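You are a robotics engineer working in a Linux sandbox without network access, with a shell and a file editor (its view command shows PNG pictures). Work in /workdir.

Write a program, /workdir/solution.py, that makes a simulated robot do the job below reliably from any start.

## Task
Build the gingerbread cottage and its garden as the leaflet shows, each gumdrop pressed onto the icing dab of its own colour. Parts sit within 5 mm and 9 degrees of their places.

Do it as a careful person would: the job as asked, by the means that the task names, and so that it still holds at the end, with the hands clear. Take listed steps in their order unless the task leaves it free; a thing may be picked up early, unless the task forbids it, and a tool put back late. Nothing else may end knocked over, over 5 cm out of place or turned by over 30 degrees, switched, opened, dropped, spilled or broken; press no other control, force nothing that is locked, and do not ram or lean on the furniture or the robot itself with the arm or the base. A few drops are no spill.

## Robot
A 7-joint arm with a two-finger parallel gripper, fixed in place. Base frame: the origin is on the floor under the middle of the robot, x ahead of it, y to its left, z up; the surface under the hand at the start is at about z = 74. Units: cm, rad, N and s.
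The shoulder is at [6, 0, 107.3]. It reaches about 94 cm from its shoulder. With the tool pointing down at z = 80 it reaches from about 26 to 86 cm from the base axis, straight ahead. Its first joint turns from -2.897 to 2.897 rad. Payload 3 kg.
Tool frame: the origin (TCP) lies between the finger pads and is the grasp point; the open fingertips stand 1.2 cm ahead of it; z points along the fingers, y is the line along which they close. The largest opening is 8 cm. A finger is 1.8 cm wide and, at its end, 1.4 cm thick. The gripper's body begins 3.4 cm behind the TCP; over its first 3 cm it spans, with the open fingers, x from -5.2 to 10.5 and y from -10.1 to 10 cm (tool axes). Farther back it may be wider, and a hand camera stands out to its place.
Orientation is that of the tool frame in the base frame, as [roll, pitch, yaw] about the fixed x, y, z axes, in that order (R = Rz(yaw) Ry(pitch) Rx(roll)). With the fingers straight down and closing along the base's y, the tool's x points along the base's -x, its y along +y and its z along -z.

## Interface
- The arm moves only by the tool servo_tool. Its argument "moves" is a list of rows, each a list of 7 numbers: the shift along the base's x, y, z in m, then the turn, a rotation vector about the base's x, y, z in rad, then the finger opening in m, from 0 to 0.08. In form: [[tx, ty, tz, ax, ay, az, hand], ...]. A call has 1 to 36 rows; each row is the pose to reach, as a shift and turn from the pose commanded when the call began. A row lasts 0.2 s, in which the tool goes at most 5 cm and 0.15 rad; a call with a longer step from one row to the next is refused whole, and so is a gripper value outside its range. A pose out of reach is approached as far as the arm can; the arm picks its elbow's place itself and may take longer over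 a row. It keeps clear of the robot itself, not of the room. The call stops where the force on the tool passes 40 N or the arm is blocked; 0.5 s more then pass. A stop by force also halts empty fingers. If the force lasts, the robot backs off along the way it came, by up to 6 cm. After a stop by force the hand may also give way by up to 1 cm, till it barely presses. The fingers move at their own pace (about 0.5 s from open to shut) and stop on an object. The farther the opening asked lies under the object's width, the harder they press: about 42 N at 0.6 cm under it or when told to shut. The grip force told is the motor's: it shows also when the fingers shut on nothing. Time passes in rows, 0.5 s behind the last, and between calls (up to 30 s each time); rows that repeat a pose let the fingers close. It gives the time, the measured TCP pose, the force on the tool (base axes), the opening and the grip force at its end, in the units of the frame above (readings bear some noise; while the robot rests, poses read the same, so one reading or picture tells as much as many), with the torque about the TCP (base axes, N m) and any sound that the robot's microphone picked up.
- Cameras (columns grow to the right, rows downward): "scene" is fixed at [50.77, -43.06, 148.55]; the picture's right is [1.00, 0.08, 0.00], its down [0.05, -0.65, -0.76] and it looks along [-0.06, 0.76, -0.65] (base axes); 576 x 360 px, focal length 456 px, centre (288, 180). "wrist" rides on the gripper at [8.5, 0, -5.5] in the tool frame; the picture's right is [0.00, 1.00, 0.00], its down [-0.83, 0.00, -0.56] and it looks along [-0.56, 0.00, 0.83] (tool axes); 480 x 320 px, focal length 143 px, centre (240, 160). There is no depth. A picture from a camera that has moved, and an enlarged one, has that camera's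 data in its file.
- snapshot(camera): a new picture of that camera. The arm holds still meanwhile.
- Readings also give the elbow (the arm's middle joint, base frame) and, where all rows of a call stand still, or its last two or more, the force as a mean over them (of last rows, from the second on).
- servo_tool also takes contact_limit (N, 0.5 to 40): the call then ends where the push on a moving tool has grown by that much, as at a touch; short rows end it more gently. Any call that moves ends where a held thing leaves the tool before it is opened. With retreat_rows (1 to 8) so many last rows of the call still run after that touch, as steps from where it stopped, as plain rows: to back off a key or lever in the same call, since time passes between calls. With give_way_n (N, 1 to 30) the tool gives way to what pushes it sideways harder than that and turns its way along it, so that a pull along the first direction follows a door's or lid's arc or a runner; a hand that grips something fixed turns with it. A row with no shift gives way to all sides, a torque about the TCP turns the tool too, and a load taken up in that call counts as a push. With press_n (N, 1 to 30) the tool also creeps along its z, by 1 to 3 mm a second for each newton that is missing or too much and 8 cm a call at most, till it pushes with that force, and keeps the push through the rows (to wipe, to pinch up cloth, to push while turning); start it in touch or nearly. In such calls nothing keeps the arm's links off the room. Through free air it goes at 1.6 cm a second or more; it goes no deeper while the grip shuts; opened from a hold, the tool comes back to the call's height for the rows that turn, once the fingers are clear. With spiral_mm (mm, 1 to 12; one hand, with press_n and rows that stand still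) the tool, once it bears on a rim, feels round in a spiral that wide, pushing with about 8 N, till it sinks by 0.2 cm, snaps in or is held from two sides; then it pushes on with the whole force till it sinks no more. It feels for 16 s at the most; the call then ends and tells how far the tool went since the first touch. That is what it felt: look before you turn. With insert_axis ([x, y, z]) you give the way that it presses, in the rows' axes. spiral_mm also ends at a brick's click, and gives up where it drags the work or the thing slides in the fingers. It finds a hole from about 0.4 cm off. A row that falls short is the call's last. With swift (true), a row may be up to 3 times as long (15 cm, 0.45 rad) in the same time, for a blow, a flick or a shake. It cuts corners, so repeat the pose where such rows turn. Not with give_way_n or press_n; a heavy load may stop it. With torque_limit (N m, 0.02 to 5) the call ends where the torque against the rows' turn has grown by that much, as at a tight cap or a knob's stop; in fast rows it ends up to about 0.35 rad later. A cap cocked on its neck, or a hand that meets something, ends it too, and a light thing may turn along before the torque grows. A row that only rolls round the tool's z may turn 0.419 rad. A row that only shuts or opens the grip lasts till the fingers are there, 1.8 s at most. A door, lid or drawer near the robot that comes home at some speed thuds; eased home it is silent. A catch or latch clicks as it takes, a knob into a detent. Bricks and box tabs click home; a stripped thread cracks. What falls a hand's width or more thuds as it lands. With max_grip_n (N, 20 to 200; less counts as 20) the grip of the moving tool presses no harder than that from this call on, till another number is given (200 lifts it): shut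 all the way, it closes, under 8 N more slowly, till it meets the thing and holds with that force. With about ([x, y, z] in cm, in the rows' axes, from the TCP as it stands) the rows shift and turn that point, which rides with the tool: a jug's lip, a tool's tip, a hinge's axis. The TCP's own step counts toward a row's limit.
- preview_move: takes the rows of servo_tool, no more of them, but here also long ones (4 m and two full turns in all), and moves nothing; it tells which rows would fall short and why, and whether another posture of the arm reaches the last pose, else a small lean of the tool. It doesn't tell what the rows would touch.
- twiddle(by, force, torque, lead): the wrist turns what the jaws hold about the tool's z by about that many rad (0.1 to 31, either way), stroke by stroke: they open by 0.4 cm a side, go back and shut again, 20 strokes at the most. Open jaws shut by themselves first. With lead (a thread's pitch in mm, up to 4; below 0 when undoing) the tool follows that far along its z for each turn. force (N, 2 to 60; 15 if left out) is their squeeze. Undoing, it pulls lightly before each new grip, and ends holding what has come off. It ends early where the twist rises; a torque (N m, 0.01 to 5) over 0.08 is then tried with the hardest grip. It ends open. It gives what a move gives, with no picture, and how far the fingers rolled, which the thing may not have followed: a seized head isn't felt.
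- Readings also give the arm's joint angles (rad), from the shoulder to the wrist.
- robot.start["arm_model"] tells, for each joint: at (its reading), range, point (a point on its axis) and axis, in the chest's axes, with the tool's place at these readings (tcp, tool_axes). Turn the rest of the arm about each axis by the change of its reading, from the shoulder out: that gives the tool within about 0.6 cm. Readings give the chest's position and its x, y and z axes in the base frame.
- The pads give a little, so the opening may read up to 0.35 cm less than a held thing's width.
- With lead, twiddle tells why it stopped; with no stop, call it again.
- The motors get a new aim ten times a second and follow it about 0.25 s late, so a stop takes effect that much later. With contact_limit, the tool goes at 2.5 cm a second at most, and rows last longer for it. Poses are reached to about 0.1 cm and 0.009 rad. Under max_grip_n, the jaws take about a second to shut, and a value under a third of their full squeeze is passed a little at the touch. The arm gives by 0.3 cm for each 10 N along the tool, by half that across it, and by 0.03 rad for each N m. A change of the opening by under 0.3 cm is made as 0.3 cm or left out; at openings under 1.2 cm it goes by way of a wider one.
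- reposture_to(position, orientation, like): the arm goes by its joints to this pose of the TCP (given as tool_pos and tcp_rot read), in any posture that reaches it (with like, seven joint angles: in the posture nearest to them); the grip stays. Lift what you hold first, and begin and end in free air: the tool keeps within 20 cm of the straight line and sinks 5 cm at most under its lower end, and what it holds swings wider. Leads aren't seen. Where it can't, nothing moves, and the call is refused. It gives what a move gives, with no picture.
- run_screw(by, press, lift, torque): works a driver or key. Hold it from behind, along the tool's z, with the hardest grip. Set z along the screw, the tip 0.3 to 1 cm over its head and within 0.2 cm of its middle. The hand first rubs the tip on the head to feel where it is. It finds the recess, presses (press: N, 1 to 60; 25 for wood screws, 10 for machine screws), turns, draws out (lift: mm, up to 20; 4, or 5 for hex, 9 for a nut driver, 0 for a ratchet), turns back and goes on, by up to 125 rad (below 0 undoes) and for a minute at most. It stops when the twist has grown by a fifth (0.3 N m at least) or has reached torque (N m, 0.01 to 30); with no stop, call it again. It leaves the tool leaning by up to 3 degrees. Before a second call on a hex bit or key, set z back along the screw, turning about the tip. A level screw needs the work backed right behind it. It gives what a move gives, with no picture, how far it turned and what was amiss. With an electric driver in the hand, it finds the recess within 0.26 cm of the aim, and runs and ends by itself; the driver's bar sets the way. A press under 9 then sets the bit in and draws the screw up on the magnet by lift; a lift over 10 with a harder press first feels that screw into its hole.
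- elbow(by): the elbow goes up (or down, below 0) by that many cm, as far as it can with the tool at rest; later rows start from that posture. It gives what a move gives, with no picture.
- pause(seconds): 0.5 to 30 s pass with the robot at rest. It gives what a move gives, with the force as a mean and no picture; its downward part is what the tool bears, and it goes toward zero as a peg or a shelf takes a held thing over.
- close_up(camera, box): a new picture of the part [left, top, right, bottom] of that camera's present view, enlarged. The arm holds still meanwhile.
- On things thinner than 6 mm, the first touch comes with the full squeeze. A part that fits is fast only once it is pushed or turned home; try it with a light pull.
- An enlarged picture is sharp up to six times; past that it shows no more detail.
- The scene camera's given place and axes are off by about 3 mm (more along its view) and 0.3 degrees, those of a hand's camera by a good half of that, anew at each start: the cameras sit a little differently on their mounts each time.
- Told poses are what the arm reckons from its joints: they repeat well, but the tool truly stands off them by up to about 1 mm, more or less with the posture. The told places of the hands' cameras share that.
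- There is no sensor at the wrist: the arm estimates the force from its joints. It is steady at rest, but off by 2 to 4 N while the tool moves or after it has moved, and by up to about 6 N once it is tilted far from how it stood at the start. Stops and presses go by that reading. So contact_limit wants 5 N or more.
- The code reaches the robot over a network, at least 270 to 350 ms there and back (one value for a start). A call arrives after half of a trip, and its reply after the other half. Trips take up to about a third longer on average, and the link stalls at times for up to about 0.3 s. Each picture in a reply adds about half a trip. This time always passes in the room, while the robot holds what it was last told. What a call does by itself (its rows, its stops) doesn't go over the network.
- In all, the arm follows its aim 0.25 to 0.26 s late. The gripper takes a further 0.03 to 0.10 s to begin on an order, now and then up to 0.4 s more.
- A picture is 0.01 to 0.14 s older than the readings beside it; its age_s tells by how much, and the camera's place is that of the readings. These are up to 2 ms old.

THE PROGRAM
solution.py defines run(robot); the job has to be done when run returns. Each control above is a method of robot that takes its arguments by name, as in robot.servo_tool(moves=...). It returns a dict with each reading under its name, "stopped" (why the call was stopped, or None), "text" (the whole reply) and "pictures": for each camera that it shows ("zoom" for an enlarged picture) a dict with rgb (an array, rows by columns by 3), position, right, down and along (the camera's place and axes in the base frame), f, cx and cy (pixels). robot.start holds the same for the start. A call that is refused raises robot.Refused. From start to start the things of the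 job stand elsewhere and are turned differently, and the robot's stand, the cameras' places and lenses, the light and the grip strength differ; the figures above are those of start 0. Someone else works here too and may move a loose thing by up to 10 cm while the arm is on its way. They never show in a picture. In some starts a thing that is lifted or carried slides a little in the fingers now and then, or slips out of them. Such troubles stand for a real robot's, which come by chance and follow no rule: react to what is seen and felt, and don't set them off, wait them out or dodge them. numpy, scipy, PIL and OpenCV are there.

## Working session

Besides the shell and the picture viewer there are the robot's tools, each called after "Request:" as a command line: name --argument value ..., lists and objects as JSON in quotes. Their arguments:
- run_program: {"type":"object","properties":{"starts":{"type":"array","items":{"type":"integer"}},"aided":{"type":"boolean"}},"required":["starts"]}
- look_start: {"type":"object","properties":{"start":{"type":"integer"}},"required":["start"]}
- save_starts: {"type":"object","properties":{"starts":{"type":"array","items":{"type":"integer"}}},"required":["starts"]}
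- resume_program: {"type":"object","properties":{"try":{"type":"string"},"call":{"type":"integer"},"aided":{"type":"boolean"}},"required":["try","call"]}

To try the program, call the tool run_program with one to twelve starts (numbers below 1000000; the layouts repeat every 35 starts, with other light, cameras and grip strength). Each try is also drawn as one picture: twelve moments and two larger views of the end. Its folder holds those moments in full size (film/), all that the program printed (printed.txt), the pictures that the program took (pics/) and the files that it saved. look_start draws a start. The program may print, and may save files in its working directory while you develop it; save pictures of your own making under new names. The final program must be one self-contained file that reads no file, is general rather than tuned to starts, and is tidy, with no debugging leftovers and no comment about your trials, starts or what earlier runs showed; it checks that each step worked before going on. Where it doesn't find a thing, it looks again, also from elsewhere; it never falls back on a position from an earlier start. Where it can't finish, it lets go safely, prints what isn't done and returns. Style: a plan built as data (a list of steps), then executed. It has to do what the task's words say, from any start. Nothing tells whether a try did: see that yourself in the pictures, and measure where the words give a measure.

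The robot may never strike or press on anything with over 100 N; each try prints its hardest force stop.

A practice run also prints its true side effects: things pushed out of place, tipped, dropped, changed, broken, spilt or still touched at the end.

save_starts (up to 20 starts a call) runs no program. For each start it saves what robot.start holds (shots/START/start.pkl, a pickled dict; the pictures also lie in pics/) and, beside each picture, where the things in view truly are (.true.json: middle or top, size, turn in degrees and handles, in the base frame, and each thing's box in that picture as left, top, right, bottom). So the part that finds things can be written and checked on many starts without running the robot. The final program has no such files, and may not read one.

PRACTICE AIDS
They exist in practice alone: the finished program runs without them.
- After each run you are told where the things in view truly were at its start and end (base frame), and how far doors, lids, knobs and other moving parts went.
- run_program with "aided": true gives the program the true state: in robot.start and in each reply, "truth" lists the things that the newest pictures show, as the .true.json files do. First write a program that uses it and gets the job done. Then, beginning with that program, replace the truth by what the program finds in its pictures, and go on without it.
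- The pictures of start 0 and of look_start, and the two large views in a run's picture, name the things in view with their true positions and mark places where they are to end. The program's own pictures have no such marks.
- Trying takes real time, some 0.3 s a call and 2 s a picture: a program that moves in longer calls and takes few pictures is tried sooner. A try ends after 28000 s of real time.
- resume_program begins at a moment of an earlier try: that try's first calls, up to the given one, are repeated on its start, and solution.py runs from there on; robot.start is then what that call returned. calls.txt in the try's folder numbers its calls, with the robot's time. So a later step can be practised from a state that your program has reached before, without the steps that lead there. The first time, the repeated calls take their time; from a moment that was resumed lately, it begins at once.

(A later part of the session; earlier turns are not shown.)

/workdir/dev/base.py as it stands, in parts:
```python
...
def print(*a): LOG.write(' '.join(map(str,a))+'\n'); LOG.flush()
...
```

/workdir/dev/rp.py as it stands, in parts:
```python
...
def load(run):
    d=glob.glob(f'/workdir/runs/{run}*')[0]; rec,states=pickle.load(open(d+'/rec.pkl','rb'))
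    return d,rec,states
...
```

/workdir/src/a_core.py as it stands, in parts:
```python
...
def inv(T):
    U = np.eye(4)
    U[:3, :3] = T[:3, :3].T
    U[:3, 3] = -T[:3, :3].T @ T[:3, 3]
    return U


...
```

Request:
run_program --starts '[105,106,107,108,109,110]' --aided true

```text
start 105: the program ran to its end; ended at 780 s after 407 calls; force stops 0; side effects: none; picture: runs/031_start105/film.png
truly, at the start (base frame, cm): iced cake board middle [46.5, 36.5, 75.1], turned -43.0 degrees; gingerbread side wall middle [35.7, 60.8, 78.2], turned 54.0 degrees; doorway gable middle [29.6, 65.3, 79.7], turned 54.0 degrees; gingerbread roof panel middle [21.5, 50.0, 75.0], turned -109.0 degrees; gingerbread fence middle [71.6, 34.4, 76.9], turned 36.0 degrees; gingerbread side wall middle [38.8, 58.6, 78.2], turned 54.0 degrees; window gable middle [32.7, 63.0, 79.7], turned 54.0 degrees; gingerbread roof panel middle [17.3, 73.9, 75.0], turned -48.0 degrees; gingerbread fence middle [73.8, 31.5, 76.9], turned 36.0 degrees; forked tree half middle [80.2, 22.8, 78.8], turned 36.0 degrees; pointed tree half middle [78.0, 25.7, 79.1], turned 36.0 degrees; red gingerbread door middle [75.9, 28.6, 77.3], turned 36.0 degrees; wafer roll middle [54.0, 9.5, 74.7], turned -9.0 degrees; red gumdrop middle [66.5, 38.8, 75.0], turned -114.0 degrees; yellow gumdrop middle [38.3, 21.2, 75.0], turned -45.0 degrees; green gumdrop middle [61.2, 20.7, 75.5], turned 50.0 degrees
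truly, at the end (base frame, cm): iced cake board middle [46.5, 36.5, 75.1], turned -43.0 degrees; gingerbread side wall middle [48.7, 39.4, 78.4], turned -133.0 degrees; doorway gable middle [42.3, 38.7, 80.9], turned -43.0 degrees; gingerbread roof panel middle [48.5, 39.4, 83.9], turned -43.0 degrees; gingerbread fence middle [40.9, 28.8, 77.1], turned 137.0 degrees; gingerbread side wall middle [42.5, 45.1, 78.4], turned -133.0 degrees; window gable middle [48.9, 45.8, 80.9], turned -43.0 degrees; gingerbread roof panel middle [42.5, 44.9, 83.9], turned -43.0 degrees; gingerbread fence middle [32.7, 36.5, 77.1], turned -43.0 degrees; forked tree half middle [56.8, 34.5, 79.0], turned 137.0 degrees; pointed tree half middle [56.8, 34.5, 80.3], turned -133.0 degrees; red gingerbread door middle [39.7, 38.3, 77.5], turned 47.0 degrees; wafer roll middle [45.5, 42.2, 86.6], turned 137.0 degrees; red gumdrop middle [44.8, 31.0, 77.2], turned -81.0 degrees; yellow gumdrop middle [49.5, 29.6, 77.2], turned 16.0 degrees; green gumdrop middle [46.5, 25.6, 77.2], turned 52.0 degrees

start 106: the program ran to its end; ended at 595 s after 286 calls; force stops 0; side effects: gb tree0 broken; picture: runs/031_start106/film.png
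truly, at the start (base frame, cm): iced cake board middle [43.9, 35.8, 75.1], turned -45.0 degrees; gingerbread side wall middle [25.5, 57.0, 78.2], turned 28.0 degrees; doorway gable middle [21.9, 63.7, 79.7], turned 28.0 degrees; gingerbread roof panel middle [14.3, 45.2, 75.0], turned 66.0 degrees; gingerbread fence middle [63.3, 28.0, 76.9], turned 40.0 degrees; gingerbread side wall middle [27.3, 53.6, 78.2], turned 28.0 degrees; window gable middle [23.7, 60.3, 79.7], turned 28.0 degrees; gingerbread roof panel middle [6.8, 67.4, 75.0], turned 138.0 degrees; gingerbread fence middle [65.6, 25.3, 76.9], turned 40.0 degrees; forked tree half middle [72.6, 17.0, 78.8], turned 40.0 degrees; pointed tree half middle [70.3, 19.8, 79.1], turned 40.0 degrees; red gingerbread door middle [67.9, 22.5, 77.3], turned 40.0 degrees; wafer roll middle [87.9, 15.0, 74.7], turned 24.0 degrees; red gumdrop middle [38.1, 14.2, 75.0], turned 81.0 degrees; yellow gumdrop middle [50.2, 8.3, 75.5], turned 123.0 degrees; green gumdrop middle [67.8, 9.4, 75.0], turned 149.0 degrees
truly, at the end (base frame, cm): iced cake board middle [43.9, 35.8, 75.1], turned -45.0 degrees; gingerbread side wall middle [46.2, 38.5, 78.4], turned -135.0 degrees; doorway gable middle [39.8, 38.1, 80.9], turned -45.0 degrees; gingerbread roof panel middle [46.1, 38.7, 83.9], turned 135.0 degrees; gingerbread fence middle [63.3, 28.0, 76.9], turned 40.0 degrees; window gable middle [46.5, 44.9, 80.9], turned -45.0 degrees; gingerbread roof panel middle [40.3, 44.3, 83.9], turned 135.0 degrees; gingerbread fence middle [65.7, 25.2, 76.9], turned 40.0 degrees; forked tree half middle [-208.4, -2238.2, -5996.0], turned 136.0 degrees; pointed tree half middle [70.3, 19.7, 79.1], turned 40.0 degrees; red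 gingerbread door middle [37.2, 37.7, 77.5], turned -135.0 degrees; wafer roll middle [43.3, 41.6, 86.6], turned -45.0 degrees; red gumdrop middle [38.1, 14.2, 75.0], turned 81.0 degrees; yellow gumdrop middle [50.2, 8.3, 75.5], turned 123.0 degrees; green gumdrop middle [67.8, 9.4, 75.0], turned 149.0 degrees; purple gumdrop middle [29.7, 27.2, 75.0], turned -100.0 degrees
Stopped because the forked tree isn't where it should be. Not done: forked tree, pointed tree, fence, fence, red gumdrop, yellow gumdrop, green gumdrop, purple gumdrop.

start 107: the program ran to its end; ended at 926 s after 457 calls; force stops 0; side effects: none; picture: runs/031_start107/film.png
truly, at the start (base frame, cm): iced cake board middle [48.5, 41.7, 75.1], turned 73.0 degrees; gingerbread side wall middle [34.5, 69.2, 78.2], turned 58.0 degrees; doorway gable middle [28.1, 73.2, 79.7], turned 58.0 degrees; gingerbread roof panel middle [23.5, 53.0, 75.0], turned 47.0 degrees; gingerbread fence middle [69.9, 32.0, 76.9], turned 45.0 degrees; gingerbread side wall middle [37.7, 67.2, 78.2], turned 58.0 degrees; window gable middle [31.3, 71.2, 79.7], turned 58.0 degrees; gingerbread roof panel middle [12.0, 64.5, 75.0], turned 23.0 degrees; gingerbread fence middle [72.4, 29.4, 76.9], turned 45.0 degrees; forked tree half middle [80.0, 21.8, 78.8], turned 45.0 degrees; pointed tree half middle [77.5, 24.3, 79.1], turned 45.0 degrees; red gingerbread door middle [74.9, 26.9, 77.3], turned 45.0 degrees; wafer roll middle [91.9, 16.4, 74.7], turned 100.0 degrees; red gumdrop middle [86.6, 29.0, 75.0], turned -132.0 degrees; yellow gumdrop middle [60.2, 24.8, 75.4], turned -52.0 degrees; green gumdrop middle [61.4, 13.8, 75.0], turned 62.0 degrees
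truly, at the end (base frame, cm): iced cake board middle [48.5, 41.7, 75.1], turned 73.0 degrees; gingerbread side wall middle [45.1, 42.5, 78.4], turned 163.0 degrees; doorway gable middle [48.5, 37.1, 80.9], turned 73.0 degrees; gingerbread roof panel middle [42.8, 34.6, 83.9], turned 73.0 degrees; gingerbread fence middle [58.0, 40.2, 77.1], turned 73.0 degrees; window gable middle [39.3, 39.8, 80.9], turned 73.0 degrees; gingerbread roof panel middle [45.1, 42.3, 83.9], turned -107.0 degrees; gingerbread fence middle [54.7, 29.5, 77.1], turned 73.0 degrees; forked tree half middle [45.9, 51.9, 79.0], turned -107.0 degrees; pointed tree half middle [45.9, 52.0, 80.3], turned -17.0 degrees; red gingerbread door middle [50.0, 34.9, 77.5], turned 163.0 degrees; wafer roll middle [43.9, 38.4, 86.6], turned 73.0 degrees; red gumdrop middle [54.2, 42.6, 77.2], turned 34.0 degrees; yellow gumdrop middle [53.4, 47.6, 77.2], turned -147.0 degrees; green gumdrop middle [58.3, 46.6, 77.2], turned -151.0 degrees; purple gumdrop middle [56.9, 51.3, 77.2], turned -23.0 degrees

start 108: the program ran to its end; ended at 921 s after 482 calls; force stops 0; side effects: none; picture: runs/031_start108/film.png
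truly, at the start (base frame, cm): iced cake board middle [48.3, 31.2, 75.1], turned 54.0 degrees; gingerbread side wall middle [31.5, 45.2, 78.2], turned 45.0 degrees; doorway gable middle [26.1, 50.6, 79.7], turned 45.0 degrees; gingerbread roof panel middle [19.4, 74.3, 75.0], turned 16.0 degrees; gingerbread fence middle [75.1, 26.8, 76.9], turned 68.0 degrees; gingerbread side wall middle [34.2, 42.6, 78.2], turned 45.0 degrees; window gable middle [28.8, 47.9, 79.7], turned 45.0 degrees; gingerbread roof panel middle [14.1, 55.1, 75.0], turned -98.0 degrees; gingerbread fence middle [78.4, 25.4, 76.9], turned 68.0 degrees; forked tree half middle [88.5, 21.4, 78.8], turned 68.0 degrees; pointed tree half middle [85.1, 22.7, 79.1], turned 68.0 degrees; red gingerbread door middle [81.8, 24.1, 77.3], turned 68.0 degrees; wafer roll middle [55.4, 8.4, 74.7], turned -78.0 degrees; red gumdrop middle [86.6, 6.3, 75.0], turned 88.0 degrees; yellow gumdrop middle [63.7, 2.0, 75.0], turned 125.0 degrees; green gumdrop middle [66.6, 20.6, 75.5], turned -11.0 degrees
truly, at the end (base frame, cm): iced cake board middle [48.4, 31.2, 75.1], turned 54.0 degrees; gingerbread side wall middle [45.4, 33.0, 78.4], turned -36.0 degrees; doorway gable middle [46.8, 26.7, 80.9], turned 54.0 degrees; gingerbread roof panel middle [40.5, 26.3, 83.9], turned 54.0 degrees; gingerbread fence middle [56.7, 26.6, 77.1], turned -126.0 degrees; gingerbread side wall middle [40.4, 26.2, 78.4], turned 144.0 degrees; window gable middle [39.0, 32.4, 80.9], turned 54.0 degrees; gingerbread roof panel middle [45.3, 32.8, 83.9], turned 54.0 degrees; gingerbread fence middle [50.2, 17.5, 77.1], turned 54.0 degrees; forked tree half middle [49.2, 41.7, 79.0], turned -126.0 degrees; pointed tree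 half middle [49.3, 41.7, 80.3], turned -36.0 degrees; red gingerbread door middle [47.5, 24.3, 77.5], turned 144.0 degrees; wafer roll middle [42.9, 29.5, 86.6], turned 54.0 degrees; red gumdrop middle [54.0, 30.2, 77.2], turned 158.0 degrees; yellow gumdrop middle [54.9, 35.1, 77.2], turned -121.0 degrees; green gumdrop middle [59.2, 32.5, 77.2], turned -62.0 degrees

start 109: the program ran to its end; ended at 829 s after 412 calls; force stops 0; side effects: none; picture: runs/031_start109/film.png
truly, at the start (base frame, cm): iced cake board middle [50.1, 36.3, 75.1], turned -42.0 degrees; gingerbread side wall middle [38.7, 62.1, 78.2], turned 64.0 degrees; doorway gable middle [31.8, 65.5, 79.7], turned 64.0 degrees; gingerbread roof panel middle [22.6, 48.0, 75.0], turned 160.0 degrees; gingerbread fence middle [71.4, 26.8, 76.9], turned 53.0 degrees; gingerbread side wall middle [42.1, 60.5, 78.2], turned 64.0 degrees; window gable middle [35.2, 63.8, 79.7], turned 64.0 degrees; gingerbread roof panel middle [25.6, 77.7, 75.0], turned -52.0 degrees; gingerbread fence middle [74.3, 24.6, 76.9], turned 53.0 degrees; forked tree half middle [82.9, 18.0, 78.8], turned 53.0 degrees; pointed tree half middle [80.0, 20.2, 79.1], turned 53.0 degrees; red gingerbread door middle [77.2, 22.4, 77.3], turned 53.0 degrees; wafer roll middle [62.1, 1.1, 74.7], turned -13.0 degrees; red gumdrop middle [67.6, 14.8, 75.5], turned 154.0 degrees; yellow gumdrop middle [74.2, 6.9, 75.0], turned 21.0 degrees; green gumdrop middle [77.9, 1.0, 75.0], turned -113.0 degrees
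truly, at the end (base frame, cm): iced cake board middle [50.1, 36.3, 75.1], turned -42.0 degrees; gingerbread side wall middle [52.2, 39.0, 78.4], turned -132.0 degrees; doorway gable middle [45.9, 38.3, 80.9], turned 138.0 degrees; gingerbread roof panel middle [52.2, 39.2, 83.9], turned 138.0 degrees; gingerbread fence middle [44.6, 28.5, 77.1], turned 138.0 degrees; gingerbread side wall middle [46.0, 44.7, 78.4], turned 48.0 degrees; window gable middle [52.3, 45.4, 80.9], turned 138.0 degrees; gingerbread roof panel middle [46.2, 44.6, 83.9], turned -42.0 degrees; gingerbread fence middle [36.3, 36.0, 77.1], turned 138.0 degrees; forked tree half middle [60.4, 34.4, 79.0], turned 138.0 degrees; pointed tree half middle [60.5, 34.3, 80.3], turned -132.0 degrees; red gingerbread door middle [43.3, 37.9, 77.5], turned -132.0 degrees; wafer roll middle [49.2, 41.9, 86.6], turned -42.0 degrees; red gumdrop middle [48.5, 30.8, 77.2], turned -103.0 degrees; yellow gumdrop middle [53.3, 29.4, 77.2], turned -108.0 degrees; green gumdrop middle [50.3, 25.3, 77.2], turned -66.0 degrees

start 110: the program ran to its end; ended at 908 s after 424 calls; force stops 0; side effects: none; picture: runs/031_start110/film.png
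truly, at the start (base frame, cm): iced cake board middle [42.9, 51.3, 75.1], turned 127.0 degrees; gingerbread side wall middle [28.7, 73.4, 78.2], turned 35.0 degrees; doorway gable middle [24.3, 79.6, 79.7], turned 35.0 degrees; gingerbread roof panel middle [15.8, 60.7, 75.0], turned 58.0 degrees; gingerbread fence middle [61.3, 39.9, 76.9], turned 47.0 degrees; gingerbread side wall middle [30.9, 70.3, 78.2], turned 35.0 degrees; window gable middle [26.5, 76.5, 79.7], turned 35.0 degrees; gingerbread roof panel middle [0.6, 77.4, 75.0], turned 163.0 degrees; gingerbread fence middle [63.9, 37.5, 76.9], turned 47.0 degrees; forked tree half middle [71.8, 30.1, 78.8], turned 47.0 degrees; pointed tree half middle [69.1, 32.6, 79.1], turned 47.0 degrees; red gingerbread door middle [66.5, 35.0, 77.3], turned 47.0 degrees; wafer roll middle [61.2, 15.5, 74.7], turned 97.0 degrees; red gumdrop middle [66.9, 46.1, 75.0], turned -39.0 degrees; yellow gumdrop middle [38.4, 28.3, 75.0], turned 93.0 degrees; green gumdrop middle [48.8, 22.8, 75.0], turned -175.0 degrees
truly, at the end (base frame, cm): iced cake board middle [42.9, 51.2, 75.1], turned 127.0 degrees; gingerbread side wall middle [40.3, 48.9, 78.4], turned -143.0 degrees; doorway gable middle [46.7, 48.4, 80.9], turned 127.0 degrees; gingerbread roof panel middle [40.5, 48.8, 83.9], turned -53.0 degrees; gingerbread fence middle [49.8, 57.9, 77.1], turned 127.0 degrees; gingerbread side wall middle [45.4, 42.2, 78.4], turned 37.0 degrees; window gable middle [39.1, 42.6, 80.9], turned -53.0 degrees; gingerbread roof panel middle [45.3, 42.3, 83.9], turned -53.0 degrees; gingerbread fence middle [56.6, 49.0, 77.1], turned 127.0 degrees; forked tree half middle [33.1, 55.1, 79.0], turned 127.0 degrees; pointed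 tree half middle [33.0, 55.1, 80.3], turned 37.0 degrees; wafer roll middle [42.9, 45.5, 86.6], turned 127.0 degrees; red gumdrop middle [45.6, 56.4, 77.2], turned -126.0 degrees; yellow gumdrop middle [41.1, 58.6, 77.2], turned -141.0 degrees; green gumdrop middle [44.8, 62.0, 77.2], turned 26.0 degrees; purple gumdrop middle [40.1, 63.6, 77.2], turned 154.0 degrees
```

```bash
cd /workdir && python3 dev/sum.py 031; tail -25 runs/031_start106/log.txt | cut -c1-220
```

```text
031_start105: |19 wal ess |45 wal ess |70 win es |91 doo es |112 doo es~s |138 roo es |159 roo es |179 waf es |200 for ess |225 poi es |248 fen ess |272 fen ess |296 red es! |323 yel eS! |352 gre es! |378 pur es! END 407
031_start106: |18 wal ess |43 wal ess |67 win es |88 doo es |109 doo e~s~s |134 roo es |155 roo es |176 waf ~<187 wafer has shifted too far in fingers><201 fingers met something beside wafer>es(0.35 r0.01) |223 for es<242  heard: crash>~S<249 forked tree isn't where it should be><256 forked tree isn't where it should be><263 forked tree isn't where it should be><270 forked tree isn't where it should be><277 forked tree isn't where it should be><284 forked tree isn't where it should be> END 286
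   PRINTED: Stopped because the forked tree isn't where it should be. Not done: forked tree, pointed tree, fence, fence, red gumdrop, yellow gumdrop, green gumdrop, purple gumdrop.
031_start107: |17 wal ess |41 wal ess |66 win es |87 doo es |108 doo ess |134 roo es |157 roo ~es |179 waf es |201 for ess |229 poi <239 STOP  the held thing left the tool; t><239 pointed tree has slipped out of fingers>es |265 fen eess |293 fen ess |317 red es! |346 yel eS(0.40 r0.01)<367 yellow gumdrop doesn't sit in its place>es! |398 gre es! |427 pur es! END 457
031_start108: |17 wal ess |43 wal ess |67 win es |88 doo es |109 doo es~s |135 roo es |157 roo es |177 waf es |198 for ess |223 poi es |244 fen ess |268 fen ~~eesSesSesS~eesSesS(0.49 r0.17)<337 fence doesn't sit in its place>~ess |364 red es! |395 yel es! |422 gre es! |452 pur es! END 482
031_start109: |17 wal ess |41 wal ess |65 win es |88 doo es |110 doo e~s~s |135 roo es |155 roo es |177 waf es |199 for ess |223 poi es |245 fen ess |269 fen ess |293 red <298 red gumdrop has been moved>es! |327 yel es! |354 gre es! |383 pur es! END 412
031_start110: |17 wal ess |41 wal ess |66 win es |87 doo es |109 doo es~s |134 roo ~es |154 roo es |177 waf es |198 for ess |223 poi es |244 fen eess |272 fen ess |297 red <303 red gumdrop has been moved>es! |335 yel es! |363 gre es! |394 pur es! END 424
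252 refit board 0.949 [-0.118 0.018 0.006] [-0.0 -0.0 -0.002]
254 refit board 0.956 [0.122 -0.008 0.027] [-0.0 0.0 -0.004]
256 refit board 0.897 [-0.006 0.048 -0.038] [0.0 0.0 0.0]
256 trouble the forked tree isn't where it should be
259 spot board 0.596 [0.0 0.0 0.005]
259 refit board 0.963 [-0.101 -0.025 0.007] [0.0 -0.0 -0.002]
261 refit board 0.956 [0.105 -0.027 0.032] [-0.0 0.0 -0.004]
263 refit board 1.0 [0.007 0.035 -0.03] [0.0 0.0 -0.001]
263 trouble the forked tree isn't where it should be
266 spot board 0.593 [0.0 0.0 -0.009]
266 refit board 0.958 [-0.124 0.014 -0.016] [0.0 -0.0 -0.001]
268 refit board 0.895 [0.134 -0.048 0.057] [-0.0 -0.0 -0.005]
270 refit board 1.0 [-0.019 0.029 -0.028] [0.0 0.0 -0.0]
270 trouble the forked tree isn't where it should be
273 spot board 0.589 [0.0 0.0 -0.013]
273 refit board 0.935 [-0.136 -0.013 -0.017] [0.0 -0.0 -0.001]
275 refit board 0.898 [0.122 0.014 0.006] [0.0 0.0 -0.002]
277 refit board 0.981 [0.022 -0.029 0.044] [-0.0 0.0 -0.004]
277 trouble the forked tree isn't where it should be
280 spot board 0.599 [0.0 0.0 -0.033]
280 refit board 0.94 [-0.124 0.046 -0.012] [0.0 -0.0 -0.002]
282 refit board 0.912 [0.132 -0.027 0.044] [-0.0 0.0 -0.004]
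284 refit board 1.0 [-0.002 0.037 -0.033] [0.0 0.0 0.0]
284 trouble the forked tree isn't where it should be
286 END clock 594.6
```

```bash
cd /workdir && sed -n '/STEP forked/,/^249/p' runs/031_start106/log.txt | cut -c1-200; cat dev/c1.py; cd dev; python3 c1.py 031_start106 236 237 239 240 241 242 | cut -c1-420; python3 v1.py 031_start106 228-244
```

```text
223 === STEP forked tree clock 471.8
225 spot small rack 0.681 [0.0 0.25 -0.026]
225 refit small rack 0.929 [-0.022 -0.107 0.027] [0.0 0.0 0.006]
225 choose forked tree 0.361 [0.089 -0.0 7.287] -0.296 0.955
229 refit forked tree 0.951 [0.019 0.238 -0.022] [0.011 0.0 -0.016]
232 gripped 0.61 4.3
235 refit board 0.959 [0.095 0.097 -0.007] [0.001 0.0 -0.003]
235 sight True 0.907 [0.013 -0.006 -0.038] [0.005 0.001 -0.003] 0.067
239 refit board 0.958 [-0.086 -0.064 0.006] [-0.0 -0.0 0.0]
239 sight True 0.944 [0.037 -0.003 -0.051] [0.007 -0.002 0.001] 0.081
239 entry 0 [0.032 0.066 -0.027] 0.091
241 refit board 0.961 [-0.043 -0.082 -0.025] [0.0 -0.0 -0.001]
241 sight True 0.913 [0.023 0.004 -0.051] [0.006 0.001 -0.003] 0.078
241 stage None 0.069 [0.03 0.045 0.026] [-2.2 -0.4 -1.4]
242 SOUND heard: crash
242 STOP stopped in row 12: the force on the tool changed by as much as was asked; the commanded pose now lie [-2.7, 0.5, -2.3]
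243 refit board 0.988 [0.058 -0.018 -0.019] [0.0 0.0 0.002]
243 sight True 0.297 [0.035 0.015 -0.003] [-0.003 0.0 0.003] 0.057
243 slid 0.297 [0.035 0.015 -0.003] [-0.003 0.0 0.003]
243 stage STOP 0.376 [0.175 0.048 0.311] [-2.7 0.5 -2.3]
247 refit board 0.874 [-0.047 0.055 0.054] [-0.0 -0.0 -0.001]
249 refit board 1.0 [0.024 -0.018 0.08] [-0.001 0.0 -0.001]
from rp import *
run=sys.argv[1]; d,rec,st=load(run)
for n in map(int,sys.argv[2:]):
    k,kw,r=rec[n]; print(n,k,len(kw.get('moves',[])),np.array(kw['moves'][-1]) if 'moves' in kw else '',r.get('tool_pos'),r.get('tcp_rot'),r.get('joint angles'),r.get('finger_gap'),r.get('contact_force')); print('   ',' / '.join(l for l in r['text'].split('\n') if not l.startswith(('joint','elbow','chest','tool_pos','tcp_rot','ft_','finger','contact','clock','truth')))[:420])
236 servo_tool 8 [ 0.    -0.    -0.119  0.001 -0.     0.006  0.005] [55.25, 32.62, 84.31] [3.136, 0.524, -0.775] [0.569, 0.56, -0.11, 1.895, 0.672, 0.997, -2.36] 0.61 [-1.8, -1.0, -1.3]
    
237 servo_tool 2 [ 0.     0.    -0.006  0.     0.     0.     0.005] [55.2, 32.63, 83.67] [3.136, 0.522, -0.775] [0.567, 0.571, -0.106, 1.895, 0.675, 0.988, -2.365] 0.61 [-1.4, -0.6, -1.5]
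    
239 close_up 0  None None None None None
    5.99 times; it has an f, cx and cy of its own
240 servo_tool 3 [-0.001 -0.    -0.007 -0.001 -0.002  0.002  0.005] [55.12, 32.61, 82.93] [3.136, 0.522, -0.775] [0.564, 0.583, -0.103, 1.897, 0.681, 0.974, -2.374] 0.61 [-2.2, -0.4, -1.4]
    
241 close_up 0  None None None None None
    1.21 times; it has an f, cx and cy of its own
242 servo_tool 12 [-0.009  0.009 -0.007 -0.155 -0.159  0.002  0.005] [54.29, 33.5, 82.58] [3.138, 0.295, -0.773] [0.702, 0.536, -0.155, 1.99, 0.539, 0.771, -2.222] 0.84 [-2.7, 0.5, -2.3]
    heard: crash / stopped in row 12: the force on the tool changed by as much as was asked; the commanded pose now lies on the row's line, as far along as the tool got
```

View /workdir/pics/m.png

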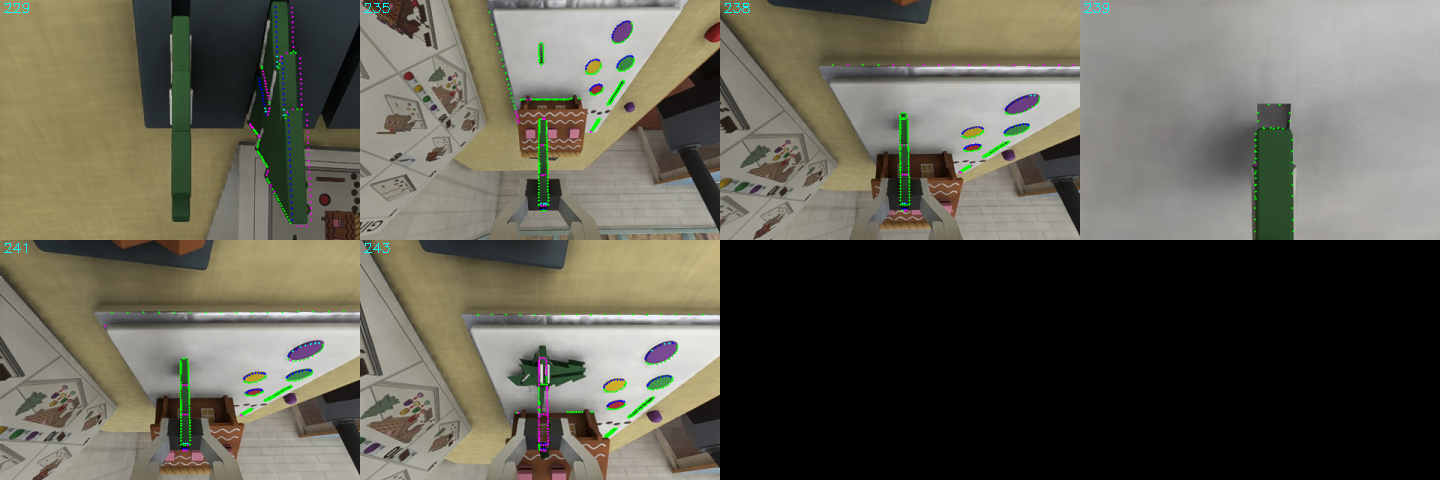

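```bash
cd /workdir && cat dev/res.sh dev/x_press.py dev/rp.py; cd dev; python3 - <<'EOF'
from rp import *
d,rec,st=load('031_start106')
print(np.array(rec[242][1]['moves'])*[100,100,100,1,1,1,100])
print(rec[242][2]['text'])
for n in (235,239,241,243):
    for t in rec[n][2]['truth']:
        if 'forked' in t['name'] or 'board' in t['name']: print(n,{k:v for k,v in t.items() if k!='box'})
for n in range(230,243): print(n,rec[n][2].get('finger_gap'),rec[n][2].get('finger_force'),rec[n][2].get('clock'),rec[n][2].get('ft_torque'))
EOF
sed -n 236,246p ../runs/031_start106/calls.txt | cut -c1-200
```

```text
for r in runs/$1*; do grep RES $r/log.txt | grep -v BLOCK| sed -E 's/>[^>! ]*>[^>! ]* \|//g; s/0\.([0-9])/.\1/g; s/RES//' ; echo; done

def _run(robot):
    b=Builder(robot); b.survey(); arm=b.arm
    L=b.leaflet.T@b.leaflet.shape.prisms[0].frame
    az=arm.azimuth(b.board.T[:3,3])
    b.travel(shift(*arm.polar(az, arm.radius(b.board.T[:3,3]) - 5, TABLE + 30)) @ hand_down(az, 0.1))
    for x0,x1,y0,y1 in((-21,21,0,29.7),(-21,0,0,10),(0,21,0,10)):
        b.camera.shoot(apply(L,[[x0,y0,0],[x1,y0,0],[x0,y1,0],[x1,y1,0]]))
    def truth(name):
        b.camera.shoot(box_round(b.board.T[:3,3],20))
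        log('TRUTH',[(t['name'][:6],t['centre'],t['tilt']) for t in SPY.now if name in t['name'] or 'board' in t['name']])
    for step,F in zip(PLAN[12:],(3,12,22,35)):
        step=step._replace(way=lambda s: Way(shift(z=1.2), [[shift(z=.1)]], None, 0))
        _do(b,step); truth(step.part)
        th=next(t for t in b.things if t.name==step.part)
        top=shift(*th.T[:3,3])@shift(z=1.95+1.2); R=hand_down(arm.stance(arm.aim)[2])
        arm.move(shift(z=2)@top@R); arm.jaws(0); arm.move(shift(z=.3)@top@R,shift(z=.3)@top@R); f0=arm.force[2]
        for d in np.arange(0,1.6,.12):
            arm.move(shift(z=-d)@top@R,shift(z=-d)@top@R); log('p',d,arm.tool[2,3],arm.force)
            if arm.force[2]-f0>F: break
        robot.pause(seconds=2)
        arm.move(shift(z=3)@top@R); truth(step.part)
        arm.jaws(3.2); g=shift(*th.T[:3,3])@shift(z=1.72)@R
        arm.move(g,step=1); arm.jaws(1.75); log('g',arm.gap,arm.force)
        for d in (.1,.2,.3,.45,.6): arm.move(shift(z=d)@g,shift(z=d)@g); log('pull',d,arm.tool[2,3],arm.force,arm.gap)
        truth(step.part)
        arm.move(g,step=.3); b.let_go(GRIPS[step.part])
from lib import *
import json, os
def load(run):
    d=glob.glob(f'/workdir/runs/{run}*')[0]; rec,states=pickle.load(open(d+'/rec.pkl','rb'))
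    return d,rec,states
def reply(d,rec,n):
    rep=dict(rec[n][2])
    if n==0: rep['pictures']={k:dict(p,rgb=np.array(Image.open(f'{d}/pics/000_{k}.png').convert('RGB'))) for k,p in rep['pictures'].items()}
    elif rec[n][0]=='close_up':
        f=sorted(glob.glob(d+'/pics/*_zoom.png'),key=lambda f:int(os.path.basename(f).split('_')[0]))[sum(x[0]=='close_up' for x in rec[:n])]
        rep['pictures']={'zoom':dict(rep['pictures']['zoom'],rgb=np.array(Image.open(f).convert('RGB')))}
    return rep
class Diverged(Exception): pass
class Replay:
    Refused=ValueError
    def __init__(s,run,n=0): s.d,s.rec,s.states=load(run); s.n=n; s.start=reply(s.d,s.rec,0)
    def __getattr__(s,k):
        def g(**kw):
            s.n+=1
            if s.n>=len(s.rec) or s.rec[s.n][0]!=k: raise Diverged(s.n)
            return reply(s.d,s.rec,s.n)
        return g
def _f(x):
    if isinstance(x,(np.ndarray,np.floating,float)): return str(np.round(x,3).tolist()).replace(', ',' ')
    return str(x)
def builder(run,n,quiet=False):
    """Builder at the step that began at or before call n"""
    r=Replay(run); n0=max(k for k in r.states if k<=n); r.n=n0; b=Builder(r)
    idx,things,b.camera.white,b.camera.amend,aim,b.arm.opening=r.states[n0]
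    for t,(nm_,c,l) in zip(b.things,things): t.carrier=None if c is None else b.things[c]; t.local=l
    b.arm.read([x for x in r.rec[:n0+1] if x[0]!='close_up'][-1][2]); b.arm.aim=aim
    b.note=(lambda *a:None) if quiet else lambda *a:print(r.n,*map(_f,a))
    return b,r,PLAN[idx]
_C={}
def at(run,n,quiet=True):
    """Builder in the state just after picture n, and that view"""
    if run not in _C: r=Replay(run); _C[run]=(r,pickle.load(open(r.d+'/shots.pkl','rb')))
    r,shots=_C[run]; b=Builder(r); things,held,b.hold,b.camera.white,b.camera.amend,b.arm.aim,gap=shots[n]; r.n=n
    for t,(nm_,c,l) in zip(b.things,things): t.carrier=None if c is None else b.things[c]; t.local=l
    b.held=None if held is None else b.things[held]; b.arm.read([x for x in r.rec[:n+1] if 'joint angles' in x[2]][-1][2]); b.arm.gap=gap
    b.note=(lambda *a:None) if quiet else lambda *a:print(r.n,*map(_f,a))
    return b,View(reply(r.d,r.rec,n)['pictures']['zoom'],b.camera.white,b.camera.amend,gap)
def shots(run):
    d=glob.glob(f'/workdir/runs/{run}*')[0]; return pickle.load(open(d+'/shots.pkl','rb'))
[[ 0.241 -0.211  0.006 -0.001 -0.002  0.002  0.46 ]
 [ 0.241 -0.211  0.006 -0.001 -0.002  0.002  0.46 ]
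 [-0.03   0.056 -0.002 -0.039 -0.041  0.002  0.46 ]
 [-0.302  0.322 -0.009 -0.078 -0.08   0.002  0.46 ]
 [-0.302  0.322 -0.009 -0.078 -0.08   0.002  0.46 ]
 [-0.494  0.509 -0.044 -0.104 -0.107  0.002  0.46 ]
 [-0.685  0.697 -0.079 -0.129 -0.133  0.002  0.46 ]
 [-0.877  0.885 -0.113 -0.155 -0.159  0.002  0.46 ]
 [-0.877  0.885 -0.113 -0.155 -0.159  0.002  0.46 ]
 [-0.902  0.91  -0.383 -0.155 -0.159  0.002  0.46 ]
 [-0.927  0.935 -0.653 -0.155 -0.159  0.002  0.46 ]
 [-0.927  0.935 -0.653 -0.155 -0.159  0.002  0.46 ]]
clock: 512.2
tool_pos: [54.29, 33.5, 82.58]
tcp_rot: [3.138, 0.295, -0.773]
contact_force: [-2.7, 0.5, -2.3]
ft_torque: [-0.1, -0.21, 0.01]
finger_gap: 0.84
finger_force: 16.7
joint angles: [0.702, 0.536, -0.155, 1.99, 0.539, 0.771, -2.222]
elbow: [24.49, 14.0, 130.3]
joints allow a turn about the tool's z of: [4.538, -2.443]
chest position: [-0.01, 0.01, 107.32]
chest axes: [[1.0, 0.0, 0.0], [0.0, 1.0, 0.0], [0.0, 0.0, 1.0]]
heard: crash
stopped in row 12: the force on the tool changed by as much as was asked; the commanded pose now lies on the row's line, as far along as the tool got
235 {'name': 'iced cake board', 'centre': [43.9, 35.8, 75.1], 'size': [29.0, 24.0, 2.2], 'yaw': -45.0, 'tilt': 0, 'foot_top_z': [74.0, 76.2]}
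235 {'name': 'forked tree half', 'centre': [54.7, 33.1, 93.0], 'size': [6.4, 0.6, 8.0], 'yaw': 135.0, 'tilt': 13, 'foot_top_z': [88.4, 97.6]}
239 {'name': 'iced cake board', 'centre': [43.9, 35.8, 75.1], 'size': [29.0, 24.0, 2.2], 'yaw': -45.0, 'tilt': 0, 'foot_top_z': [74.0, 76.2]}
239 {'name': 'forked tree half', 'centre': [54.7, 33.1, 80.5], 'size': [6.4, 0.6, 8.0], 'yaw': 136.0, 'tilt': 13, 'foot_top_z': [75.8, 85.1]}
241 {'name': 'iced cake board', 'centre': [43.9, 35.8, 75.1], 'size': [29.0, 24.0, 2.2], 'yaw': -45.0, 'tilt': 0, 'foot_top_z': [74.0, 76.2]}
241 {'name': 'forked tree half', 'centre': [54.6, 33.0, 79.7], 'size': [6.4, 0.6, 8.0], 'yaw': 136.0, 'tilt': 13, 'foot_top_z': [75.1, 84.3]}
243 {'name': 'iced cake board', 'centre': [43.9, 35.8, 75.1], 'size': [29.0, 24.0, 2.2], 'yaw': -45.0, 'tilt': 0, 'foot_top_z': [74.0, 76.2]}
243 {'name': 'forked tree half', 'centre': [-208.4, -2238.2, -5996.0], 'size': [6.4, 0.6, 8.0], 'yaw': 136.0, 'tilt': 4, 'foot_top_z': [-6000.2, -5991.8]}
230 1.51 0.0 489.2 [0.0, 0.28, 0.19]
231 1.51 0.0 491.1 [-0.23, 0.27, 0.06]
232 0.61 4.3 492.3 [-0.24, 0.22, 0.08]
233 0.61 3.7 494.0 [-0.05, 0.17, -0.03]
234 0.61 5.0 501.1 [0.14, 0.01, -0.11]
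235 None None None None
236 0.61 5.3 504.1 [0.03, 0.03, 0.17]
237 0.61 4.6 505.4 [0.12, 0.01, 0.16]
238 None None None None
239 None None None None
240 0.61 4.5 508.0 [-0.1, 0.1, 0.09]
241 None None None None
242 0.84 16.7 512.2 [-0.1, -0.21, 0.01]
236 504.1 s servo_tool
237 505.4 s servo_tool
238 505.7 s close_up
239 506.2 s close_up
240 508.0 s servo_tool
241 508.3 s close_up
242 512.2 s servo_tool
243 512.5 s close_up
244 514.2 s servo_tool
245 515.9 s servo_tool
246 520.4 s servo_tool
```

```bash
cd /workdir && cat > solution.py <<'EOF'
import numpy as np
from scipy.spatial.transform import Rotation as R
ROWS=np.array([[0.241,-0.211,0.006,-0.001,-0.002,0.002],[-0.03,0.056,-0.002,-0.039,-0.041,0.002],[-0.302,0.322,-0.009,-0.078,-0.08,0.002],
[-0.494,0.509,-0.044,-0.104,-0.107,0.002],[-0.685,0.697,-0.079,-0.129,-0.133,0.002],[-0.877,0.885,-0.113,-0.155,-0.159,0.002],[-0.89,0.898,-0.25,-0.155,-0.159,0.002],[-0.902,0.91,-0.383,-0.155,-0.159,0.002],[-0.914,0.922,-0.52,-0.155,-0.159,0.002],[-0.927,0.935,-0.653,-0.155,-0.159,0.002]])
def run(robot):
    last=np.zeros(6); p0=np.array(robot.start['tool_pos'])
    for r in ROWS:
        row=[*((r-last)[:3]/100),*(R.from_rotvec(r[3:])*R.from_rotvec(last[3:]).inv()).as_rotvec(),0.0046]; last=r
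        a=robot.servo_tool(moves=[[float(v) for v in row]]*2)
        e=np.array(a['tool_pos'])-p0-r[:3]
        z=robot.close_up(camera='wrist',box=[180,100,300,180])
        t=[t for t in z['truth'] if 'forked' in t['name']]
        print(np.round([e[0]*.707-e[1]*.707,e[0]*.707+e[1]*.707,e[2]],2),a['tcp_rot'],a['contact_force'],a['ft_torque'],a['finger_gap'],a['finger_force'],'crash' in a['text'],[(x['centre'],x['yaw'],x['tilt']) for x in t])
EOF
```

```text
(no output)
```

Request:
resume_program --try "031_start106" --call 240 --aided true

```text
start 106: the program ran to its end; ended at 526 s after 20 calls; force stops 0; side effects: gb tree0 is still touched; picture: runs/032_start106/film.png
truly, at the start (base frame, cm): iced cake board middle [43.9, 35.8, 75.1], turned -45.0 degrees; gingerbread side wall middle [25.5, 57.0, 78.2], turned 28.0 degrees; doorway gable middle [21.9, 63.7, 79.7], turned 28.0 degrees; gingerbread roof panel middle [14.3, 45.2, 75.0], turned 66.0 degrees; gingerbread fence middle [63.3, 28.0, 76.9], turned 40.0 degrees; gingerbread side wall middle [27.3, 53.6, 78.2], turned 28.0 degrees; window gable middle [23.7, 60.3, 79.7], turned 28.0 degrees; gingerbread roof panel middle [6.8, 67.4, 75.0], turned 138.0 degrees; gingerbread fence middle [65.6, 25.3, 76.9], turned 40.0 degrees; forked tree half middle [72.6, 17.0, 78.8], turned 40.0 degrees; pointed tree half middle [70.3, 19.8, 79.1], turned 40.0 degrees; red gingerbread door middle [67.9, 22.5, 77.3], turned 40.0 degrees; wafer roll middle [87.9, 15.0, 74.7], turned 24.0 degrees; red gumdrop middle [38.1, 14.2, 75.0], turned 81.0 degrees; yellow gumdrop middle [50.2, 8.3, 75.5], turned 123.0 degrees; green gumdrop middle [67.8, 9.4, 75.0], turned 149.0 degrees
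truly, at the end (base frame, cm): iced cake board middle [43.9, 35.8, 75.1], turned -45.0 degrees; gingerbread side wall middle [46.2, 38.5, 78.4], turned -135.0 degrees; doorway gable middle [39.8, 38.0, 80.9], turned -45.0 degrees; gingerbread roof panel middle [46.1, 38.7, 83.9], turned 135.0 degrees; window gable middle [46.5, 44.9, 80.9], turned -45.0 degrees; gingerbread roof panel middle [40.3, 44.3, 83.9], turned 135.0 degrees; forked tree half middle [54.2, 33.5, 79.0], turned 136.0 degrees; red gingerbread door middle [37.2, 37.7, 77.5], turned -135.0 degrees; wafer roll middle [43.3, 41.6, 86.6], turned -45.0 degrees; purple gumdrop middle [29.7, 27.2, 75.0], turned -100.0 degrees; narrow slotted block middle [68.0, 22.4, 75.0], turned -50.0 degrees; leaflet middle [71.1, 46.8, 87.3], turned -55.0 degrees; blue sweet tile middle [52.7, 8.8, 74.5], turned -48.0 degrees; wide slotted block middle [24.6, 58.7, 75.0], turned -62.0 degrees
[0.03 0.   0.02] [-3.14, 0.518, -0.763] [-2.9, 0.2, -2.0] [-0.01, 0.21, 0.0] 0.61 5.3 False [([54.8, 32.9, 79.7], 136.0, 13)]
[0.05 0.02 0.01] [-3.14, 0.466, -0.763] [-2.2, -1.1, -1.9] [-0.14, 0.2, -0.08] 0.61 4.2 False [([54.7, 33.0, 79.7], 136.0, 11)]
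[0.07 0.06 0.07] [-3.138, 0.411, -0.763] [-2.3, -0.8, -1.4] [-0.04, 0.14, -0.09] 0.61 4.2 False [([54.6, 33.1, 79.7], 136.0, 7)]
[0.07 0.06 0.08] [3.138, 0.372, -0.768] [-3.1, -1.5, -1.4] [-0.13, 0.01, -0.04] 0.61 4.1 False [([54.5, 33.2, 79.6], 136.0, 5)]
[0.05 0.01 0.08] [-3.138, 0.337, -0.766] [-1.7, -0.5, -2.3] [0.05, 0.06, -0.13] 0.61 4.9 False [([54.3, 33.4, 79.6], 136.0, 3)]
[0.04 0.04 0.07] [-3.142, 0.3, -0.768] [-1.8, 0.0, -1.4] [-0.14, 0.2, 0.13] 0.61 4.3 False [([54.3, 33.5, 79.6], 136.0, 0)]
[ 0.06  0.01 -0.02] [-3.142, 0.3, -0.768] [-1.4, 0.4, -1.3] [-0.02, 0.17, 0.12] 0.61 4.2 False [([54.3, 33.4, 79.3], 136.0, 0)]
[0.08 0.01 0.02] [-3.14, 0.3, -0.768] [-0.9, 0.9, -1.2] [-0.01, 0.21, 0.17] 0.61 4.4 False [([54.3, 33.4, 79.2], 136.0, 0)]
[ 0.09 -0.01  0.07] [-3.14, 0.3, -0.768] [-0.4, 0.5, -1.2] [-0.02, 0.21, 0.22] 0.61 4.5 False [([54.3, 33.4, 79.1], 136.0, 0)]
[0.05 0.04 0.07] [-3.142, 0.3, -0.768] [-1.2, -0.3, 0.6] [0.06, 0.28, 0.22] 0.61 4.5 False [([54.2, 33.5, 79.0], 136.0, 0)]
```

```bash
cd /workdir/dev && python3 - <<'EOF'
from rp import *
d,rec,st=load('031_start106')
open('/workdir/solution.py','w').write(f'''
ROWS={rec[242][1]['moves']}
def run(robot):
    robot.close_up(camera='wrist',box=[180,100,300,180])
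    a=robot.servo_tool(moves=ROWS,contact_limit=9)
    print(a['text'][:900])
''')
EOF
```

```text
(no output)
```

Request:
resume_program --try "031_start106" --call 240

```text
start 106: the program ran to its end; ended at 512 s after 2 calls; force stops 0; side effects: gb tree0 is still touched; picture: runs/033_start106/film.png
truly, at the start (base frame, cm): iced cake board middle [43.9, 35.8, 75.1], turned -45.0 degrees; gingerbread side wall middle [25.5, 57.0, 78.2], turned 28.0 degrees; doorway gable middle [21.9, 63.7, 79.7], turned 28.0 degrees; gingerbread roof panel middle [14.3, 45.2, 75.0], turned 66.0 degrees; gingerbread fence middle [63.3, 28.0, 76.9], turned 40.0 degrees; gingerbread side wall middle [27.3, 53.6, 78.2], turned 28.0 degrees; window gable middle [23.7, 60.3, 79.7], turned 28.0 degrees; gingerbread roof panel middle [6.8, 67.4, 75.0], turned 138.0 degrees; gingerbread fence middle [65.6, 25.3, 76.9], turned 40.0 degrees; forked tree half middle [72.6, 17.0, 78.8], turned 40.0 degrees; pointed tree half middle [70.3, 19.8, 79.1], turned 40.0 degrees; red gingerbread door middle [67.9, 22.5, 77.3], turned 40.0 degrees; wafer roll middle [87.9, 15.0, 74.7], turned 24.0 degrees; red gumdrop middle [38.1, 14.2, 75.0], turned 81.0 degrees; yellow gumdrop middle [50.2, 8.3, 75.5], turned 123.0 degrees; green gumdrop middle [67.8, 9.4, 75.0], turned 149.0 degrees
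truly, at the end (base frame, cm): iced cake board middle [43.9, 35.8, 75.1], turned -45.0 degrees; gingerbread side wall middle [46.2, 38.5, 78.4], turned -135.0 degrees; doorway gable middle [39.8, 38.1, 80.9], turned -45.0 degrees; gingerbread roof panel middle [46.1, 38.7, 83.9], turned 135.0 degrees; window gable middle [46.5, 44.9, 80.9], turned -45.0 degrees; gingerbread roof panel middle [40.3, 44.3, 83.9], turned 135.0 degrees; forked tree half middle [54.2, 33.5, 79.0], turned 136.0 degrees; red gingerbread door middle [37.2, 37.7, 77.5], turned -135.0 degrees; wafer roll middle [43.3, 41.7, 86.6], turned -45.0 degrees; purple gumdrop middle [29.7, 27.2, 75.0], turned -100.0 degrees; narrow slotted block middle [68.0, 22.4, 75.0], turned -50.0 degrees; leaflet middle [71.1, 46.8, 87.3], turned -55.0 degrees; blue sweet tile middle [52.7, 8.8, 74.5], turned -48.0 degrees; wide slotted block middle [24.6, 58.7, 75.0], turned -62.0 degrees
clock: 511.8
tool_pos: [54.24, 33.47, 82.37]
tcp_rot: [-3.138, 0.3, -0.766]
contact_force: [-2.3, -0.8, -0.2]
ft_torque: [0.0, -0.08, 0.08]
finger_gap: 0.61
finger_force: 4.5
joint angles: [0.698, 0.539, -0.152, 1.991, 0.548, 0.764, -2.238]
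elbow: [24.6, 13.99, 130.2]
joints allow a turn about the tool's z of: [4.538, -2.443]
chest position: [-0.01, 0.01, 107.32]
chest axes: [[1.0, 0.0, 0.0], [0.0, 1.0, 0.0], [0.0, 0.0, 1.0]]
```

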